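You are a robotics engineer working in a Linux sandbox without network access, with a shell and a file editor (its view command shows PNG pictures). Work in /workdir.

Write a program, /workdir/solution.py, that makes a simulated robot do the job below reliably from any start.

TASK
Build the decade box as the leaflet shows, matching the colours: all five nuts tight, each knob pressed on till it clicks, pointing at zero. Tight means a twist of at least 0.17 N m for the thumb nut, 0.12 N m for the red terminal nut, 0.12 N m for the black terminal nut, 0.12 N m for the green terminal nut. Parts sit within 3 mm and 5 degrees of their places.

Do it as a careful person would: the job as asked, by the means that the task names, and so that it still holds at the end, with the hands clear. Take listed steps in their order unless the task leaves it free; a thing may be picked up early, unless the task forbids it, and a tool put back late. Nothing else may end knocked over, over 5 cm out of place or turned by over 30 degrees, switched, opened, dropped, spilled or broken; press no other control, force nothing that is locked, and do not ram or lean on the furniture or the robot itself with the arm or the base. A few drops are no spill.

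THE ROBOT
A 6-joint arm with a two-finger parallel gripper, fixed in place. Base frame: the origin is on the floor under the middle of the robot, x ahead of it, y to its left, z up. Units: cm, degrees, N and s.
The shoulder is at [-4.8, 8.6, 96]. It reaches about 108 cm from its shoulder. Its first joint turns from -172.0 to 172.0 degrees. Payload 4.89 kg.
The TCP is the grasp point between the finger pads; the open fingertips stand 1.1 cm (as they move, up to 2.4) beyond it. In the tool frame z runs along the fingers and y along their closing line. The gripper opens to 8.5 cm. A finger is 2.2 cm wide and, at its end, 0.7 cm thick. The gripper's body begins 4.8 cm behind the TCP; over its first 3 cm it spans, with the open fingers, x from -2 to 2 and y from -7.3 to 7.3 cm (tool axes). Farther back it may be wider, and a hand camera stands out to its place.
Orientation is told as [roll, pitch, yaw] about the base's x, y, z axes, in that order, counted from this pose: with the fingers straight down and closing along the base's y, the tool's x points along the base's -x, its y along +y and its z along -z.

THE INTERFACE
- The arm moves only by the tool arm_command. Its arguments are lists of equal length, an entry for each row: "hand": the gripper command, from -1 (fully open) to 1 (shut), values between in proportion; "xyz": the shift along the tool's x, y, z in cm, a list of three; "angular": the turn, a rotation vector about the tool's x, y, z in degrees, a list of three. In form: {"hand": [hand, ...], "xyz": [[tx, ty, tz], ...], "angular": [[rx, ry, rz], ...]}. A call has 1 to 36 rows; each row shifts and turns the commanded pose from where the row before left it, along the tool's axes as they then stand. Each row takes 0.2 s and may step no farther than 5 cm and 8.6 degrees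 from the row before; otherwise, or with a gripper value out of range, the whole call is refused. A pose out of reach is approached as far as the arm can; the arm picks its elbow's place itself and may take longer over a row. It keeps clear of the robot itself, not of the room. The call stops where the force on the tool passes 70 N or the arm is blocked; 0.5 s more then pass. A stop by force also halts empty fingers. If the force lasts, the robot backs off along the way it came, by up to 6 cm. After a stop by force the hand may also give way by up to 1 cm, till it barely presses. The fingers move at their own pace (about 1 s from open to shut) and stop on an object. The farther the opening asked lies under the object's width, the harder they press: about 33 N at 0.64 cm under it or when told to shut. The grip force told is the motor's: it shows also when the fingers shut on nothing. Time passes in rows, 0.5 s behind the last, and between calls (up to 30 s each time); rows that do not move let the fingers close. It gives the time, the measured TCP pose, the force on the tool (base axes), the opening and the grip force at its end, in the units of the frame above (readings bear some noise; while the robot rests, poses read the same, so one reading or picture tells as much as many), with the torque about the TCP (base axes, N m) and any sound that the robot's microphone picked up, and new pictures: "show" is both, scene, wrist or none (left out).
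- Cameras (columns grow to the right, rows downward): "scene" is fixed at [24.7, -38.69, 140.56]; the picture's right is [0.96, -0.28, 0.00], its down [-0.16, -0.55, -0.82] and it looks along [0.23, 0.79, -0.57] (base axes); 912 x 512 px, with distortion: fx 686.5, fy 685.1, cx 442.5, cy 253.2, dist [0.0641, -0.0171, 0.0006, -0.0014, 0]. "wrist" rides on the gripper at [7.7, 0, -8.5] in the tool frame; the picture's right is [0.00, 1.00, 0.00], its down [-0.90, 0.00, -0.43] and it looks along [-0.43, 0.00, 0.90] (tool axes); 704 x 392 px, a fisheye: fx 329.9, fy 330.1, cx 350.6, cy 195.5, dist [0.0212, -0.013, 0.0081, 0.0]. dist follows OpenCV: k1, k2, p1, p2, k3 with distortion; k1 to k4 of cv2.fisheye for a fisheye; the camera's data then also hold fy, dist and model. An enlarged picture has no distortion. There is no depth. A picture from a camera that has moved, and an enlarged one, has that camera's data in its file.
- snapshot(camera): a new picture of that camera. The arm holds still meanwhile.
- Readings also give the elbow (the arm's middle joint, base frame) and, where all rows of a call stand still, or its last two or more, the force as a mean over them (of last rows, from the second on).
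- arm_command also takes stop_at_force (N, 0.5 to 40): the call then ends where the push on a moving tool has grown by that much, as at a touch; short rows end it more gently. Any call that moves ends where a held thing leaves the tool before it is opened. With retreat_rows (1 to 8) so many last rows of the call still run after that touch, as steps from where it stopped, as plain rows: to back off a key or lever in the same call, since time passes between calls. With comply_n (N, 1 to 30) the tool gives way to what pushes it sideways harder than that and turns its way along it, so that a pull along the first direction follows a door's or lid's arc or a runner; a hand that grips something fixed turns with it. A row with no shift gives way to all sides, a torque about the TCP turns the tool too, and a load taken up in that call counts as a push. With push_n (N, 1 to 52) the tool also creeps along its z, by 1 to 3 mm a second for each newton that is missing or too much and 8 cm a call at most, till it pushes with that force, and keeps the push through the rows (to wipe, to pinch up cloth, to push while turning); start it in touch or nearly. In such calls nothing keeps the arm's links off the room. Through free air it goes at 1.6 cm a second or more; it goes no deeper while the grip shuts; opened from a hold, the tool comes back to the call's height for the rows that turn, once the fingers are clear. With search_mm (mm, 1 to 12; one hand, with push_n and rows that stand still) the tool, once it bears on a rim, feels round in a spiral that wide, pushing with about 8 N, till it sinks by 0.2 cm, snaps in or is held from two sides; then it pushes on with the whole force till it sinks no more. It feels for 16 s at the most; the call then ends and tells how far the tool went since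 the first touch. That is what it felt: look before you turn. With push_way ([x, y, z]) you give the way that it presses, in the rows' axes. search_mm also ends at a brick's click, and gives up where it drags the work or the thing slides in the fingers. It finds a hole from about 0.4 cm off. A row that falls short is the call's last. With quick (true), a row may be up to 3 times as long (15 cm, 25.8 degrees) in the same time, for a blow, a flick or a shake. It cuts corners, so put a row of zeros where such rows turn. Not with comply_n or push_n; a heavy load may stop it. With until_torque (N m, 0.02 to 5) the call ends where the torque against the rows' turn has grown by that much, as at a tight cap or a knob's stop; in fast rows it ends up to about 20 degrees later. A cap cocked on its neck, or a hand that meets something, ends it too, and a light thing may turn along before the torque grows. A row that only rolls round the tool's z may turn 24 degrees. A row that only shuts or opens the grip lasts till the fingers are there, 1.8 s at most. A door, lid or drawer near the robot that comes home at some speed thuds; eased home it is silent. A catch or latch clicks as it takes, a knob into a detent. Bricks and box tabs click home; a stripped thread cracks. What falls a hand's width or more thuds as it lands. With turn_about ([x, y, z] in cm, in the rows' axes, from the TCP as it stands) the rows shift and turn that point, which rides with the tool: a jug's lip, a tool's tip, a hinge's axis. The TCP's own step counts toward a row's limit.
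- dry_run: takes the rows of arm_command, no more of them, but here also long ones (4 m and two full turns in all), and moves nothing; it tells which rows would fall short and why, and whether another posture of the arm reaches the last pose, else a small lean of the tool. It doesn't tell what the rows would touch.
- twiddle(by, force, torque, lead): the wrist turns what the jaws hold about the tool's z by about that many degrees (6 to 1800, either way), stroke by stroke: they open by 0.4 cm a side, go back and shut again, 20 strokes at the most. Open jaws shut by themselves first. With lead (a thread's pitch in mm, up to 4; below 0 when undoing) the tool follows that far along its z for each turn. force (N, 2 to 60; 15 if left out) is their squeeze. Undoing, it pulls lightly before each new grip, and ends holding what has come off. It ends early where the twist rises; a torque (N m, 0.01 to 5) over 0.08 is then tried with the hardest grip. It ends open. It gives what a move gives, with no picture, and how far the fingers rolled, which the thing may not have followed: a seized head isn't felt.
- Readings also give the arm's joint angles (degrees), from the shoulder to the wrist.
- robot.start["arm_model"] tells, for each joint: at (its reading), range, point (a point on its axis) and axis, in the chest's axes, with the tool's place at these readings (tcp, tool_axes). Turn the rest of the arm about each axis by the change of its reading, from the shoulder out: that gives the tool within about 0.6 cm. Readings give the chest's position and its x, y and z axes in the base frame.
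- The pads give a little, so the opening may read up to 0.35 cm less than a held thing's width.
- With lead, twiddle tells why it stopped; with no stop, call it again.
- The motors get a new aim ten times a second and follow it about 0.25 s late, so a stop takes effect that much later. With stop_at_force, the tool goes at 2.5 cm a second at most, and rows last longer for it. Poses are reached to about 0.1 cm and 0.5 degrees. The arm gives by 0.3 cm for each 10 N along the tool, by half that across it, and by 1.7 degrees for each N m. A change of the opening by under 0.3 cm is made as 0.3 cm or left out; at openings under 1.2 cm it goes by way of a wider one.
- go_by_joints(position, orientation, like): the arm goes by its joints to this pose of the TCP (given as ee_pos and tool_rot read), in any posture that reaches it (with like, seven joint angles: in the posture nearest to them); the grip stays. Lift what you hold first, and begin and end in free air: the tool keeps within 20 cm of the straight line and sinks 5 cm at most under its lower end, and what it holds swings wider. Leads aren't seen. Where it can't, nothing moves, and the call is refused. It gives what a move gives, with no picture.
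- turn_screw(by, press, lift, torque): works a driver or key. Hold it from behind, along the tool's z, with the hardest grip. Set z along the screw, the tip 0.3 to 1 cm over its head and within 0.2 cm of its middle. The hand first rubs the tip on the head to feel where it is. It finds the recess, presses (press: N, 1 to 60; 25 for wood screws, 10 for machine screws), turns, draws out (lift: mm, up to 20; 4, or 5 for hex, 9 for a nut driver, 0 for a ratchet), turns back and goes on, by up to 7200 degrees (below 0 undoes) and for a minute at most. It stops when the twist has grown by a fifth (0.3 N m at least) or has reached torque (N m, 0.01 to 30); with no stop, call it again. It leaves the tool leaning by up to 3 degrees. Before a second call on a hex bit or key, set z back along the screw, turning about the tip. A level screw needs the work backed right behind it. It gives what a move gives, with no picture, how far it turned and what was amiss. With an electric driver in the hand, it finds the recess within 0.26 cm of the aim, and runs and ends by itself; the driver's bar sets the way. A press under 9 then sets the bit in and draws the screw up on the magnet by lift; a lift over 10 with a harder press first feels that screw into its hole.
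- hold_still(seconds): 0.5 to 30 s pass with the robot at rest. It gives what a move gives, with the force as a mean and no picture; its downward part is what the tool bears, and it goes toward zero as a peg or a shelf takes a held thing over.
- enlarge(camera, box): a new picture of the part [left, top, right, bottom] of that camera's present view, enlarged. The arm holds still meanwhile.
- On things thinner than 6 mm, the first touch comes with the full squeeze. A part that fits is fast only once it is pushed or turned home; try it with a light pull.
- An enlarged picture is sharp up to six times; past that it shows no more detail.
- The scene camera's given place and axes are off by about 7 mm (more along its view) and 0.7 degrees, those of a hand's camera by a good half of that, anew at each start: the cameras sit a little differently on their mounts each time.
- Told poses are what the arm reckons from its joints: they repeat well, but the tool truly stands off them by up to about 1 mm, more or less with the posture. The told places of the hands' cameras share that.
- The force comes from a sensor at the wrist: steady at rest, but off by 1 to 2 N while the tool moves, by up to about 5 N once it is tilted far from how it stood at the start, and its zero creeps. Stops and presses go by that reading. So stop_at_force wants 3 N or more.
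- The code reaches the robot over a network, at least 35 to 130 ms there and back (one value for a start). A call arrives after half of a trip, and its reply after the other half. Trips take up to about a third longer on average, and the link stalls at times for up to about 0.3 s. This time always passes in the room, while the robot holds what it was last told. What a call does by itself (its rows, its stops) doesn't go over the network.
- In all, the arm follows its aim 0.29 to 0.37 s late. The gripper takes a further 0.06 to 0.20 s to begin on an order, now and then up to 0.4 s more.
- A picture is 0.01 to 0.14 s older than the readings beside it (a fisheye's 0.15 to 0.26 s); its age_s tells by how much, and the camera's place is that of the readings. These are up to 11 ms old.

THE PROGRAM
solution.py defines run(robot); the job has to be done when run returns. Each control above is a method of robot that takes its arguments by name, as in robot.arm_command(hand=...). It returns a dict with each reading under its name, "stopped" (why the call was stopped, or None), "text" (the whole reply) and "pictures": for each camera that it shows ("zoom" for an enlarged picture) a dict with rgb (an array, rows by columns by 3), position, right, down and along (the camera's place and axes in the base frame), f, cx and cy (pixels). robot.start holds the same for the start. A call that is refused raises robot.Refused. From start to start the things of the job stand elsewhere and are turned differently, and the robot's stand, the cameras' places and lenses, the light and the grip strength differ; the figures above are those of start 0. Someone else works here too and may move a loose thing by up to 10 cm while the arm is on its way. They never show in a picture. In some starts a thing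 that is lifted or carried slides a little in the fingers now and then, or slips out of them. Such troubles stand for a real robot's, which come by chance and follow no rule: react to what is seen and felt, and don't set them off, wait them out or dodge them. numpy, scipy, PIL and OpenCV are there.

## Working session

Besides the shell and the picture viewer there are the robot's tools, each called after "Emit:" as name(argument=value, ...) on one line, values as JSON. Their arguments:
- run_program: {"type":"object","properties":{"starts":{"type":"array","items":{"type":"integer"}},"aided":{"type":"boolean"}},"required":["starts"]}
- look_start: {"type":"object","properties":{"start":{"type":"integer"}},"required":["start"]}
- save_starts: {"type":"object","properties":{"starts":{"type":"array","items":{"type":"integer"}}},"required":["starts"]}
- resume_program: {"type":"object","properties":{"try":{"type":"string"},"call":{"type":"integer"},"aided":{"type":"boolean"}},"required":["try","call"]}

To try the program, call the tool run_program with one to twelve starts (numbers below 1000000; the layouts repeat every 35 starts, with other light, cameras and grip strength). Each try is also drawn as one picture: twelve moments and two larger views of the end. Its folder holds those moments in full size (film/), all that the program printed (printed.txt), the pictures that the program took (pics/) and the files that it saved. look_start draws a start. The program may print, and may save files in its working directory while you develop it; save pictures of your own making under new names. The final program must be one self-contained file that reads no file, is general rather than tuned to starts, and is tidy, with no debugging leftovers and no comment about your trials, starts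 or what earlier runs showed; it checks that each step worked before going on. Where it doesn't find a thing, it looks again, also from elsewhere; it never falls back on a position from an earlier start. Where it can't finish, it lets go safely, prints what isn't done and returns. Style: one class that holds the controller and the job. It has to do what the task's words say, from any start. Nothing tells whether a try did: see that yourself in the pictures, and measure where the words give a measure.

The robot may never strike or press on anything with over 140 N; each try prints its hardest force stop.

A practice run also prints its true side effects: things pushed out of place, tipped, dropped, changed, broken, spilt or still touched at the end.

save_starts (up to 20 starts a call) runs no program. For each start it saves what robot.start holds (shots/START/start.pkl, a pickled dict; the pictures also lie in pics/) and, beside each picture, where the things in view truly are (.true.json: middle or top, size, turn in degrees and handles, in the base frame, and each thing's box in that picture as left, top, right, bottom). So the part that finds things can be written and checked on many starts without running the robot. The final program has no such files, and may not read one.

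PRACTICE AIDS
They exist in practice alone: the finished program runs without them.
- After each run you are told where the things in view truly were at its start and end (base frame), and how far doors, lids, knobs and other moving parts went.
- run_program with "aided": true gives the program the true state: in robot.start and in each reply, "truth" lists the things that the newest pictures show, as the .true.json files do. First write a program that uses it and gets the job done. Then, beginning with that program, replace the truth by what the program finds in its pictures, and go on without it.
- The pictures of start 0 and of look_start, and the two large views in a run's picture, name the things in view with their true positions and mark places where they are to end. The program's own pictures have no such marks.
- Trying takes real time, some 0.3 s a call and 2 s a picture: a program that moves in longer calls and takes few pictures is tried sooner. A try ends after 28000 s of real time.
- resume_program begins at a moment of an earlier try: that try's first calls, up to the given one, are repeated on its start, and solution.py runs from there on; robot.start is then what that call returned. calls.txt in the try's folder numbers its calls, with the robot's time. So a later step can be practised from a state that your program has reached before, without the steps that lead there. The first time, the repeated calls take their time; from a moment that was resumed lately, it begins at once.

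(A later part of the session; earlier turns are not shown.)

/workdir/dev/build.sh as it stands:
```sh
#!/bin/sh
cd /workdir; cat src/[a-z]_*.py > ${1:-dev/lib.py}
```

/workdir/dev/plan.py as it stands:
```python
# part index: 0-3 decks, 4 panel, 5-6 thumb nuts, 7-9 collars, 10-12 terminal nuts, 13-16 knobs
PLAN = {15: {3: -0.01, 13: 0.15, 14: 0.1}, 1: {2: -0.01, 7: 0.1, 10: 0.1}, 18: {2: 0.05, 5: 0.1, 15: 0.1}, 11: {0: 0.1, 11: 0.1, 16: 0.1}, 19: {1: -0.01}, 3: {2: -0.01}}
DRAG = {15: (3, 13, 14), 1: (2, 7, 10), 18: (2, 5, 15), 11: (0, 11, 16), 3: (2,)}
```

Emit:
run_program(starts=[32,1415,1401,1418,11,19,3], aided=true)

```text
start 32: the program ran to its end; ended at 1164 s after 447 calls; force stops 0; side effects: none; picture: runs/035_start32/film.png
truly, at the start (base frame, cm): steel case middle [61.8, 48.4, 77.3], turned -89.0 degrees; red switch deck middle [36.9, 47.3, 76.7], turned -174.0 degrees; yellow switch deck middle [42.8, 73.9, 76.7], turned -2.0 degrees; green switch deck middle [68.3, 63.6, 76.7], turned -6.0 degrees; blue switch deck middle [73.1, 74.7, 76.7], turned 33.0 degrees; dial panel middle [48.0, 51.2, 76.8], turned -90.0 degrees; red terminal collar middle [54.5, 66.8, 74.6], turned 144.0 degrees; black terminal collar middle [56.5, 34.4, 74.6], turned 155.0 degrees; green terminal collar middle [50.6, 24.6, 74.6], turned 44.0 degrees; thumb nut middle [73.0, 28.7, 74.8], turned 136.0 degrees; thumb nut middle [77.6, 18.9, 74.8], turned 48.0 degrees; red terminal nut middle [38.1, 40.4, 75.0], turned -54.0 degrees; black terminal nut middle [69.2, 33.2, 75.0], turned 16.0 degrees; green terminal nut middle [41.6, 33.8, 75.0], turned -16.0 degrees; red pointer knob middle [48.7, 76.3, 74.9], turned 38.0 degrees; yellow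 pointer knob middle [60.0, 67.9, 74.9], turned -123.0 degrees
truly, at the end (base frame, cm): steel case middle [61.7, 48.3, 77.3], turned -89.0 degrees; dial panel middle [61.7, 48.4, 79.8], turned -89.0 degrees; red terminal collar middle [58.3, 52.5, 79.2], turned 146.0 degrees; black terminal collar middle [58.4, 48.2, 79.2], turned 156.0 degrees; green terminal collar middle [58.6, 44.0, 79.2], turned 45.0 degrees; thumb nut middle [57.8, 57.3, 79.4], turned 149.0 degrees; thumb nut middle [58.3, 39.2, 79.4], turned -7.0 degrees; red terminal nut middle [58.4, 52.5, 80.9], turned -71.0 degrees; black terminal nut middle [58.5, 48.3, 80.9], turned -1.0 degrees; green terminal nut middle [58.6, 44.1, 80.9], turned -34.0 degrees; red pointer knob middle [63.7, 55.3, 79.7], turned -88.0 degrees; yellow pointer knob middle [63.9, 50.7, 79.7], turned -88.0 degrees; green pointer knob middle [64.0, 46.1, 79.7], turned -89.0 degrees; blue pointer knob middle [64.1, 41.5, 79.7], turned -89.0 degrees; panel rest middle [48.0, 51.2, 74.7], turned -90.0 degrees; decade box leaflet middle [91.4, 53.8, 87.3], turned -79.0 degrees
The decade box is built.

start 1415: the program ran to its end; ended at 1055 s after 441 calls; force stops 0; side effects: none; picture: runs/035_start1415/film.png
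truly, at the start (base frame, cm): steel case middle [67.6, 44.6, 77.3], turned 84.0 degrees; red switch deck middle [78.3, 43.1, 76.7], turned -48.0 degrees; yellow switch deck middle [58.4, 61.4, 76.7], turned -4.0 degrees; green switch deck middle [43.1, 52.7, 76.7], turned -77.0 degrees; blue switch deck middle [77.5, 60.8, 76.7], turned 2.0 degrees; dial panel middle [53.0, 46.2, 76.8], turned -90.0 degrees; red terminal collar middle [79.2, 16.6, 74.6], turned -72.0 degrees; black terminal collar middle [46.1, 67.6, 74.6], turned -174.0 degrees; green terminal collar middle [52.7, 28.9, 74.6], turned -66.0 degrees; thumb nut middle [74.2, 26.9, 74.8], turned 128.0 degrees; thumb nut middle [84.0, 17.8, 74.8], turned -23.0 degrees; red terminal nut middle [42.3, 18.6, 75.0], turned -101.0 degrees; black terminal nut middle [67.1, 24.0, 75.0], turned 120.0 degrees; green terminal nut middle [55.2, 20.4, 75.0], turned 87.0 degrees; red pointer knob middle [56.0, 66.3, 74.9], turned 15.0 degrees; yellow pointer knob middle [79.0, 54.2, 74.9], turned 67.0 degrees
truly, at the end (base frame, cm): steel case middle [67.6, 44.6, 77.3], turned 84.0 degrees; dial panel middle [67.5, 44.6, 79.8], turned 84.0 degrees; red terminal collar middle [70.3, 40.1, 79.2], turned -49.0 degrees; black terminal collar middle [70.8, 44.2, 79.2], turned 149.0 degrees; green terminal collar middle [71.3, 48.5, 79.2], turned -72.0 degrees; thumb nut middle [70.2, 35.2, 79.4], turned 105.0 degrees; thumb nut middle [72.2, 53.3, 79.4], turned -20.0 degrees; red terminal nut middle [70.3, 40.1, 80.9], turned -95.0 degrees; black terminal nut middle [70.8, 44.3, 80.9], turned 123.0 degrees; green terminal nut middle [71.2, 48.5, 80.9], turned 90.0 degrees; red pointer knob middle [64.7, 38.0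, 79.7], turned 85.0 degrees; yellow pointer knob middle [65.2, 42.6, 79.7], turned 85.0 degrees; green pointer knob middle [65.7, 47.2, 79.7], turned 84.0 degrees; blue pointer knob middle [66.2, 51.8, 79.7], turned 84.0 degrees; panel rest middle [53.0, 46.2, 74.7], turned -90.0 degrees; decade box leaflet middle [93.5, 49.3, 87.3], turned -95.0 degrees
The decade box is built.

start 1401: the program ran to its end; ended at 1109 s after 484 calls; force stops 0; side effects: none; picture: runs/035_start1401/film.png
truly, at the start (base frame, cm): steel case middle [74.5, 36.2, 77.3], turned -90.0 degrees; red switch deck middle [53.2, 52.9, 76.7], turned 30.0 degrees; yellow switch deck middle [49.2, 59.6, 76.7], turned -133.0 degrees; green switch deck middle [81.6, 53.3, 76.7], turned -118.0 degrees; blue switch deck middle [71.8, 53.5, 76.7], turned -92.0 degrees; dial panel middle [53.4, 36.4, 76.8], turned -105.0 degrees; red terminal collar middle [73.5, 13.4, 74.6], turned 129.0 degrees; black terminal collar middle [49.5, 12.0, 74.6], turned -9.0 degrees; green terminal collar middle [74.4, 19.4, 74.6], turned 179.0 degrees; thumb nut middle [69.8, 19.8, 74.8], turned -40.0 degrees; thumb nut middle [82.2, 8.7, 74.8], turned 92.0 degrees; red terminal nut middle [55.7, 18.0, 75.0], turned -53.0 degrees; black terminal nut middle [78.9, 15.3, 75.0], turned 57.0 degrees; green terminal nut middle [68.0, 7.3, 75.0], turned 6.0 degrees; red pointer knob middle [65.0, 56.9, 74.9], turned -80.0 degrees; yellow pointer knob middle [81.1, 59.7, 74.9], turned -167.0 degrees
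truly, at the end (base frame, cm): steel case middle [74.4, 36.2, 77.3], turned -90.0 degrees; dial panel middle [74.4, 36.3, 79.8], turned -90.0 degrees; red terminal collar middle [71.2, 40.5, 79.2], turned 159.0 degrees; black terminal collar middle [71.1, 36.2, 79.2], turned 22.0 degrees; green terminal collar middle [71.2, 32.0, 79.2], turned 179.0 degrees; thumb nut middle [70.8, 45.4, 79.4], turned -58.0 degrees; thumb nut middle [70.8, 27.2, 79.4], turned 70.0 degrees; red terminal nut middle [71.2, 40.5, 80.9], turned -41.0 degrees; black terminal nut middle [71.2, 36.3, 80.9], turned 71.0 degrees; green terminal nut middle [71.2, 32.1, 80.9], turned 18.0 degrees; red pointer knob middle [76.6, 43.1, 79.7], turned -89.0 degrees; yellow pointer knob middle [76.6, 38.5, 79.7], turned -89.0 degrees; green pointer knob middle [76.7, 34.0, 79.7], turned -89.0 degrees; blue pointer knob middle [76.7, 29.4, 79.7], turned -91.0 degrees; decade box leaflet middle [100.1, 39.6, 87.3], turned -98.0 degrees; panel rest middle [53.4, 36.4, 74.7], turned -105.0 degrees
Trouble: the blue knob slipped out of the fingers.
The decade box is built.

start 1418: the program ran to its end; ended at 1403 s after 498 calls; force stops 0; side effects: none; picture: runs/035_start1418/film.png
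truly, at the start (base frame, cm): steel case middle [62.6, 51.5, 77.3], turned -89.0 degrees; red switch deck middle [52.4, 67.4, 76.7], turned -84.0 degrees; yellow switch deck middle [41.0, 65.5, 76.7], turned -64.0 degrees; green switch deck middle [61.7, 82.5, 76.7], turned -165.0 degrees; blue switch deck middle [73.5, 59.9, 76.7], turned 74.0 degrees; dial panel middle [48.1, 46.9, 76.8], turned -87.0 degrees; red terminal collar middle [84.9, 26.3, 74.6], turned -154.0 degrees; black terminal collar middle [60.8, 33.3, 74.6], turned 142.0 degrees; green terminal collar middle [65.3, 30.7, 74.6], turned -84.0 degrees; thumb nut middle [67.3, 34.9, 74.8], turned -29.0 degrees; thumb nut middle [66.0, 19.5, 74.8], turned 97.0 degrees; red terminal nut middle [48.9, 27.3, 75.0], turned -84.0 degrees; black terminal nut middle [58.5, 26.9, 75.0], turned 178.0 degrees; green terminal nut middle [55.2, 32.1, 75.0], turned -82.0 degrees; red pointer knob middle [57.2, 72.9, 74.9], turned -144.0 degrees; yellow pointer knob middle [68.4, 68.1, 74.9], turned -72.0 degrees
truly, at the end (base frame, cm): steel case middle [62.4, 51.5, 77.3], turned -89.0 degrees; dial panel middle [62.4, 51.5, 79.8], turned -89.0 degrees; red terminal collar middle [59.1, 55.7, 79.2], turned -123.0 degrees; black terminal collar middle [59.2, 51.5, 79.2], turned 143.0 degrees; green terminal collar middle [59.3, 47.2, 79.2], turned -53.0 degrees; thumb nut middle [58.6, 60.5, 79.4], turned -20.0 degrees; thumb nut middle [59.0, 42.3, 79.4], turned 134.0 degrees; red terminal nut middle [59.1, 55.6, 80.9], turned -72.0 degrees; black terminal nut middle [59.2, 51.4, 80.9], turned 159.0 degrees; green terminal nut middle [59.3, 47.2, 80.9], turned -100.0 degrees; red pointer knob middle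 [64.5, 58.5, 79.7], turned -90.0 degrees; yellow pointer knob middle [64.6, 53.9, 79.7], turned -90.0 degrees; green pointer knob middle [64.7, 49.3, 79.7], turned -90.0 degrees; blue pointer knob middle [64.8, 44.7, 79.7], turned -89.0 degrees; panel rest middle [48.1, 46.9, 74.7], turned -87.0 degrees; decade box leaflet middle [90.1, 55.5, 87.3], turned -82.0 degrees
Trouble: the yellow deck isn't where it was.
Trouble: the green knob slipped out of the fingers.
The decade box is built.

start 11: the program ran to its end; ended at 1666 s after 621 calls; force stops 0; side effects: none; picture: runs/035_start11/film.png
truly, at the start (base frame, cm): steel case middle [64.1, 44.0, 77.3], turned -89.0 degrees; red switch deck middle [38.8, 47.4, 76.7], turned 98.0 degrees; yellow switch deck middle [61.9, 59.9, 76.7], turned -18.0 degrees; green switch deck middle [45.3, 69.7, 76.7], turned 3.0 degrees; blue switch deck middle [74.3, 58.7, 76.7], turned 104.0 degrees; dial panel middle [50.3, 49.0, 76.8], turned -85.0 degrees; red terminal collar middle [37.4, 18.2, 74.6], turned -99.0 degrees; black terminal collar middle [61.1, 25.2, 74.6], turned -51.0 degrees; green terminal collar middle [74.3, 52.9, 74.6], turned -24.0 degrees; thumb nut middle [75.2, 38.9, 74.8], turned 84.0 degrees; thumb nut middle [71.8, 27.1, 74.8], turned 151.0 degrees; red terminal nut middle [47.1, 33.7, 75.0], turned 111.0 degrees; black terminal nut middle [74.1, 20.8, 75.0], turned 116.0 degrees; green terminal nut middle [49.7, 26.8, 75.0], turned 120.0 degrees; red pointer knob middle [50.9, 67.4, 74.9], turned 61.0 degrees; yellow pointer knob middle [70.6, 66.8, 74.9], turned -158.0 degrees
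truly, at the end (base frame, cm): steel case middle [64.0, 43.9, 77.3], turned -89.0 degrees; dial panel middle [63.9, 43.9, 79.8], turned -89.0 degrees; red terminal collar middle [60.7, 48.0, 79.2], turned -67.0 degrees; black terminal collar middle [60.7, 43.9, 79.2], turned -51.0 degrees; green terminal collar middle [60.8, 39.6, 79.2], turned -24.0 degrees; thumb nut middle [60.3, 52.9, 79.4], turned 67.0 degrees; thumb nut middle [60.5, 34.7, 79.4], turned 133.0 degrees; red terminal nut middle [60.7, 48.1, 80.9], turned 90.0 degrees; black terminal nut middle [60.8, 43.9, 80.9], turned 54.0 degrees; green terminal nut middle [60.8, 39.7, 80.9], turned 133.0 degrees; red pointer knob middle [66.1, 50.8, 79.7], turned -89.0 degrees; yellow pointer knob middle [66.2, 46.3, 79.7], turned -90.0 degrees; green pointer knob middle [66.2, 41.7, 79.7], turned -90.0 degrees; blue pointer knob middle [66.3, 37.1, 79.7], turned -90.0 degrees; panel rest middle [50.3, 49.0, 74.7], turned -85.0 degrees; decade box leaflet middle [89.5, 43.1, 87.3], turned -86.0 degrees
Trouble INJECTED drop of red deck row 7 of 18 [44.439 48.043 87.026]
Trouble: the red deck slipped out of the fingers.
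Trouble INJECTED skew grip red deck 30
Trouble INJECTED drop of black terminal nut row 6 of 17 [72.892 23.225 85.37 ]
Trouble: the black terminal nut slipped out of the fingers.
Trouble INJECTED skew grip black terminal nut 40
Trouble: the fingers didn't close on the yellow knob.
Trouble: the green knob slipped out of the fingers.
Trouble INJECTED drop of blue knob row 6 of 17 [60.211 66.586 85.152]
Trouble: the blue knob slipped out of the fingers.
The decade box is built.

start 19: the program ran to its end; ended at 1166 s after 501 calls; force stops 0; side effects: none; picture: runs/035_start19/film.png
truly, at the start (base frame, cm): steel case middle [76.9, 40.0, 77.3], turned -96.0 degrees; red switch deck middle [69.7, 59.5, 76.7], turned 87.0 degrees; yellow switch deck middle [76.7, 71.7, 76.7], turned 98.0 degrees; green switch deck middle [80.2, 55.9, 76.7], turned -133.0 degrees; blue switch deck middle [53.9, 42.4, 76.7], turned 173.0 degrees; dial panel middle [63.0, 41.2, 76.8], turned -90.0 degrees; red terminal collar middle [85.3, 19.8, 74.6], turned 61.0 degrees; black terminal collar middle [77.6, 11.3, 74.6], turned 65.0 degrees; green terminal collar middle [64.7, 24.1, 74.6], turned 28.0 degrees; thumb nut middle [77.8, 24.2, 74.8], turned -160.0 degrees; thumb nut middle [96.3, 16.1, 74.8], turned 86.0 degrees; red terminal nut middle [56.7, 19.1, 75.0], turned -85.0 degrees; black terminal nut middle [76.8, 20.0, 75.0], turned -19.0 degrees; green terminal nut middle [66.6, 13.6, 75.0], turned 39.0 degrees; red pointer knob middle [59.7, 56.0, 74.9], turned 164.0 degrees; yellow pointer knob middle [85.9, 59.5, 74.9], turned -136.0 degrees
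truly, at the end (base frame, cm): steel case middle [76.8, 40.0, 77.3], turned -96.0 degrees; dial panel middle [76.8, 40.0, 79.8], turned -95.0 degrees; red terminal collar middle [74.0, 44.5, 79.2], turned 86.0 degrees; thumb nut middle [74.1, 49.4, 79.4], turned -126.0 degrees; thumb nut middle [72.3, 31.3, 79.4], turned 85.0 degrees; red terminal nut middle [74.0, 44.5, 80.9], turned -82.0 degrees; black terminal nut middle [73.6, 40.3, 80.9], turned -45.0 degrees; green terminal nut middle [73.2, 36.1, 80.9], turned 42.0 degrees; red pointer knob middle [79.6, 46.7, 79.7], turned -96.0 degrees; yellow pointer knob middle [79.2, 42.1, 79.7], turned -95.0 degrees; green pointer knob middle [78.7, 37.4, 79.7], turned -94.0 degrees; blue pointer knob middle [78.3, 32.9, 79.7], turned -97.0 degrees; panel rest middle [63.0, 41.2, 74.7], turned -90.0 degrees; decade box leaflet middle [103.3, 41.5, 87.3], turned -95.0 degrees; yellow banana plug middle [70.8, 71.1, 74.7], turned -90.0 degrees
Trouble INJECTED drop of yellow deck row 4 of 15 [75.708 71.531 87.27 ]
Trouble: the yellow deck slipped out of the fingers.
The decade box is built.

start 3: the program ran to its end; ended at 1214 s after 507 calls; force stops 0; side effects: none; picture: runs/035_start3/film.png
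truly, at the start (base frame, cm): steel case middle [65.6, 57.1, 77.3], turned 98.0 degrees; red switch deck middle [45.9, 79.3, 76.7], turned 66.0 degrees; yellow switch deck middle [38.1, 68.6, 76.7], turned -157.0 degrees; green switch deck middle [68.6, 79.8, 76.7], turned -2.0 degrees; blue switch deck middle [38.4, 57.9, 76.7], turned -48.0 degrees; dial panel middle [50.3, 54.7, 76.8], turned -86.0 degrees; red terminal collar middle [59.1, 37.9, 74.6], turned 138.0 degrees; black terminal collar middle [39.8, 39.6, 74.6], turned 27.0 degrees; green terminal collar middle [53.9, 23.1, 74.6], turned -75.0 degrees; thumb nut middle [63.7, 39.6, 74.8], turned -125.0 degrees; thumb nut middle [74.7, 36.5, 74.8], turned -176.0 degrees; red terminal nut middle [47.0, 38.3, 75.0], turned 113.0 degrees; black terminal nut middle [62.0, 32.8, 75.0], turned -28.0 degrees; green terminal nut middle [52.3, 37.0, 75.0], turned -27.0 degrees; red pointer knob middle [51.8, 75.2, 74.9], turned -169.0 degrees; yellow pointer knob middle [75.9, 67.9, 74.9], turned 54.0 degrees
truly, at the end (base frame, cm): steel case middle [65.6, 57.1, 77.3], turned 98.0 degrees; dial panel middle [65.6, 57.1, 79.8], turned 98.0 degrees; red terminal collar middle [69.3, 53.3, 79.2], turned 145.0 degrees; black terminal collar middle [68.8, 57.4, 79.2], turned 35.0 degrees; green terminal collar middle [68.2, 61.6, 79.2], turned -39.0 degrees; thumb nut middle [68.0, 66.5, 79.4], turned -80.0 degrees; thumb nut middle [70.4, 48.5, 79.4], turned 178.0 degrees; red terminal nut middle [69.3, 53.3, 80.9], turned 99.0 degrees; black terminal nut middle [68.8, 57.5, 80.9], turned -35.0 degrees; green terminal nut middle [68.2, 61.6, 80.9], turned -36.0 degrees; red pointer knob middle [64.3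, 49.9, 79.7], turned 98.0 degrees; yellow pointer knob middle [63.8, 54.5, 79.7], turned 98.0 degrees; green pointer knob middle [63.1, 59.1, 79.7], turned 97.0 degrees; blue pointer knob middle [62.5, 63.6, 79.7], turned 98.0 degrees; panel rest middle [50.3, 54.7, 74.7], turned -86.0 degrees; decade box leaflet middle [91.9, 56.0, 87.3], turned -96.0 degrees
Trouble INJECTED drop of green deck row 4 of 15 [68.07  79.458 87.167]
Trouble: the green deck slipped out of the fingers.
Trouble INJECTED skew grip green deck 57
The decade box is built.
```

```bash
cd /workdir; for k in 11 3; do grep -v "fit measure\|fit seen" runs/035_start$k/debug.txt | grep -A11 "INJECTED skew" | cut -c1-150; done; python3 dev/k2.py 35 | head -9; for k in 32 1415 1401 1418 11 19 3; do echo -n "$k knob put-downs: "; awk '/^install .* knob/{f=1} f&&/put_down/{n++} END{print n+0}' runs/035_start$k/debug.txt; done; for r in 029_start1415 029_start1401 029_start1418 026_start11 026_start19 026_start3; do echo -n "$r: "; awk '/^install .* knob/{f=1} f&&/put_down/{n++} END{print n+0}' runs/$r/debug.txt; done
```

```text
Trouble INJECTED skew grip red deck 30
    grasp [40.752 51.159 76.613] yaw -150 lean 0 detours 4.1 w 4.00 crowd 0.00 stretch 50.6 roll -167 0.1s
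    held [1.424 0.705 1.092] w 3.44 g 23.1
  put_down  t 156.7 #42
    place [41.23  44.481 75.578] tilt 92 lean 1 0.6s
    #45 arm_command t 166.4 [39.68, 44.51, 76.65] [0.8, 0.5, -152.5] F [-0.8, -0.7, -0.2] Tz 0.03 w 3.44 g 22.8   stopped in row 12: the force on the 
  pick red deck t 170.0 #47
  inspect red deck t 170.0 #47
      think [38.309 44.709 75.487] tilt 92 heading -172
      TRUE red switch deck [38.3, 44.7, 75.4] 8.0 92 [73.8, 77.0]
    grasp [36.203 44.038 76.781] yaw -172 lean 42 detours 1.0 w 2.18 crowd 0.00 stretch 34.1 roll -143 0.1s
    held [2.76  0.    4.188] w 2.21 g 22.6
--
Trouble INJECTED skew grip black terminal nut 40
    grasp [73.763 17.155 76.786] yaw 110 lean 0 detours 3.9 w 1.67 crowd 0.00 stretch 58.8 roll -107 0.2s
    held [ 0.034 -0.007  0.623] w 1.79 g 22.4
  put_down  t 961.2 #358
    place [68.315 16.506 76.161] tilt 180 lean 2 0.8s
    #361 arm_command t 971.4 [68.33, 16.53, 76.79] [-0.3, 1.5, 125.0] F [-0.2, -1.0, -0.1] Tz 0.02 w 1.79 g 22.6   stopped in row 12: the force on the
  pick black terminal nut t 974.9 #363
  inspect black terminal nut t 974.9 #363
      think [68.334 16.441 75.117] tilt 179 heading 174
      TRUE black terminal nut [68.4, 16.5, 75.1] -98.0 180 [74.0, 76.1]
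    grasp [67.48  17.715 76.858] yaw 125 lean 39 detours 1.5 w 1.79 crowd 0.00 stretch 49.9 roll -113 0.2s
    held [0.809 0.    1.511] w 1.79 g 22.7
Trouble INJECTED skew grip green deck 57
    grasp [72.41  79.273 76.501] yaw -120 lean 40 detours 4.2 w 5.36 crowd 0.00 stretch 79.6 roll 164 0.1s
    held [-0.702 -1.94   0.8  ] w 4.16 g 28.5
  put_down  t 218.4 #81
    place [45.489 77.944 75.526] tilt 93 lean 36 0.4s
    #84 arm_command t 231.8 [44.33, 76.38, 76.6] [-1.8, 35.9, 137.3] F [0.7, 0.5, -0.3] Tz 0.0 w 4.16 g 28.2   stopped in row 13: the force on the too
  pick green deck t 235.2 #86
  inspect green deck t 235.2 #86
      think [44.454 74.928 75.369] tilt 92 heading -96
      TRUE green switch deck [44.4, 74.9, 75.4] 83.0 92 [73.8, 77.0]
    grasp [44.589 72.708 76.639] yaw -96 lean 42 detours 1.0 w 2.18 crowd 0.00 stretch 58.5 roll 149 0.1s
    held [2.864 0.    4.211] w 2.2 g 28.6
28 sd 0.4565934198172463
035_start19    yellow g 31 rel  -33.7 err  -0.8 w 2.44 2.44 calls 2 F 19
035_start19    red    g 31 rel -168.6 err   0.7 w 2.44 2.44 calls 2 F 17
035_start32    green  g 22 rel -145.7 err   0.6 w 2.44 2.44 calls 2 F 17
035_start1418  blue   g 25 rel -169.1 err   0.6 w 2.45 2.45 calls 2 F 18
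035_start1401  red    g 24 rel  -12.3 err   0.6 w 2.43 2.43 calls 2 F 19
035_start32    yellow g 21 rel  -34.5 err  -0.6 w 2.44 2.44 calls 2 F 18
035_start3     blue   g 29 rel  169.1 err   0.6 w 2.44 2.44 calls 2 F 16
035_start1401  blue   g 24 rel  172.1 err  -0.6 w 2.43 2.43 calls 2 F 18
32 knob put-downs: 1
1415 knob put-downs: 0
1401 knob put-downs: 1
1418 knob put-downs: 2
11 knob put-downs: 1
19 knob put-downs: 2
3 knob put-downs: 2
029_start1415: 0
029_start1401: 1
029_start1418: 2
026_start11: 1
026_start19: 3
026_start3: 3
```

```bash
cd /workdir; diff -r dev/src_032 src | grep -v '^<' | cut -c1-140; printf '# part index: 0-3 decks, 4 panel, 5-6 thumb nuts, 7-9 collars, 10-12 terminal nuts, 13-16 knobs\nPLAN = {}\nDRAG = {}\n' > dev/plan.py; dev/build.sh solution.py; python3 dev/lint.py solution.py; awk 'length>120' solution.py | wc -l; grep -n "open(\|truth\|pickle\|drag" solution.py; md5sum solution.py; ls runs | sed 's/.*start//' | sort -n | uniq | tr '\n' ' '
```

```text
diff -r dev/src_032/b_models.py src/b_models.py
17a18
> FLUTE = 22.5                # a knob rolls in the pads when it is pressed, unless they lie across its flutes
121,123c122,127
---
> def grip_at(tips, width, detours, give=0.25):
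>     """A grip with the fingertips at this pose; `detours` tells how often the part must then be put down.
> 
>     The fingers may close by `give` beyond the width.
>     """
>     return SimpleNamespace(tool=tips @ pose([0, 0, -fingertip(width)]), width=width, detours=detours, give=give)
142a147
>         spins = np.arange(FLUTE / 2, 360, FLUTE) if part.kind == "knob" and not slant else range(0, 360, 5)
144c149
---
>             grips += [grip_at(pose(yaw=spin) @ tips, part.width, detours + extra) for spin in spins]
154a160,173
> 
> 
> def skew_grips(part, frame):
>     """The last resort for a part that lies in this pose: grips from any side, which turn it as they close."""
>     foot, body, grips = footing(part.shape, frame), apply(frame, fill(part.shape)), []
>     for yaw in range(0, 360, 10):
>         span = (body - foot) @ heading(yaw + 90)
>         middle, width = inverse(frame) @ pose(foot, yaw) @ pose([0, (span.min() + span.max()) / 2, 0]), np.ptp(span)
>         for slant in SLANTS:
>             across = np.sin(np.radians(slant))
>             for beyond in (0.8, 0):
>                 tips = middle @ pose([-beyond * across, 0, 0.3 + 1.1 * abs(across)], turn=(0, slant, 0))
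>                 grips.append(grip_at(tips @ FINGERS_DOWN, width, 4.5 + width / 10 - beyond, width - part.width / 2))
>     return grips
diff -r dev/src_032/c_pictures.py src/c_pictures.py
16c16,17
---
>     [1, -1, -1, -1, -1, 0.6, -0.7, -0.5, 0],            # bench
>     [0, 0, 0, 0, 0, 0, 0, 0, 0]])                       # hand
diff -r dev/src_032/e_builder.py src/e_builder.py
441a442,443
>         elif tilt_of(frame) < 35:
>             grips = side_grips(part, True)
443c445
---
>             grips = side_grips(part, False) + rough_grips(part) + skew_grips(part, frame)
500c502
---
>         self.close_on(part, moved @ grasp.tool, grasp)
502c504
---
>     def close_on(self, part, tool, grasp):
515c517
---
>         if not -grasp.give < self.opening - grasp.width < 0.35:
731,759c733,735
---
>                 grasp = self.plan_grasp(part)
>                 self.travel(self.raised(grasp.tool))
>                 self.close_on(part, grasp.tool, grasp)
762c738
---
>         """For a part that the hand can't get at: moves a loose neighbour away."""
769d744
774,777c749
---
>             part.blocked.clear()
unused fn run
1638 lines
0
0f7964e6d039a45d0d6c5c70c82b6bae  solution.py
0 1 2 3 4 5 6 7 8 9 10 11 12 13 14 15 16 17 18 19 20 21 22 23 24 25 26 27 28 29 30 31 32 33 34 39 41 43 72 77 83 84 106 113 117 121 123 1401 1402 1406 1408 1409 1413 1415 1418 1425 1429 1431 1435 1438 1439 1440 1442 1445 1447 1451 1460 1466 
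```

```bash
cd /workdir && md5sum solution.py && wc -l solution.py && ls && ls tries 2>/dev/null | tail -5
```

```text
0f7964e6d039a45d0d6c5c70c82b6bae  solution.py
1637 solution.py
debug.txt
dev
pics
runs
shots
solution.py
src
start0
view
```

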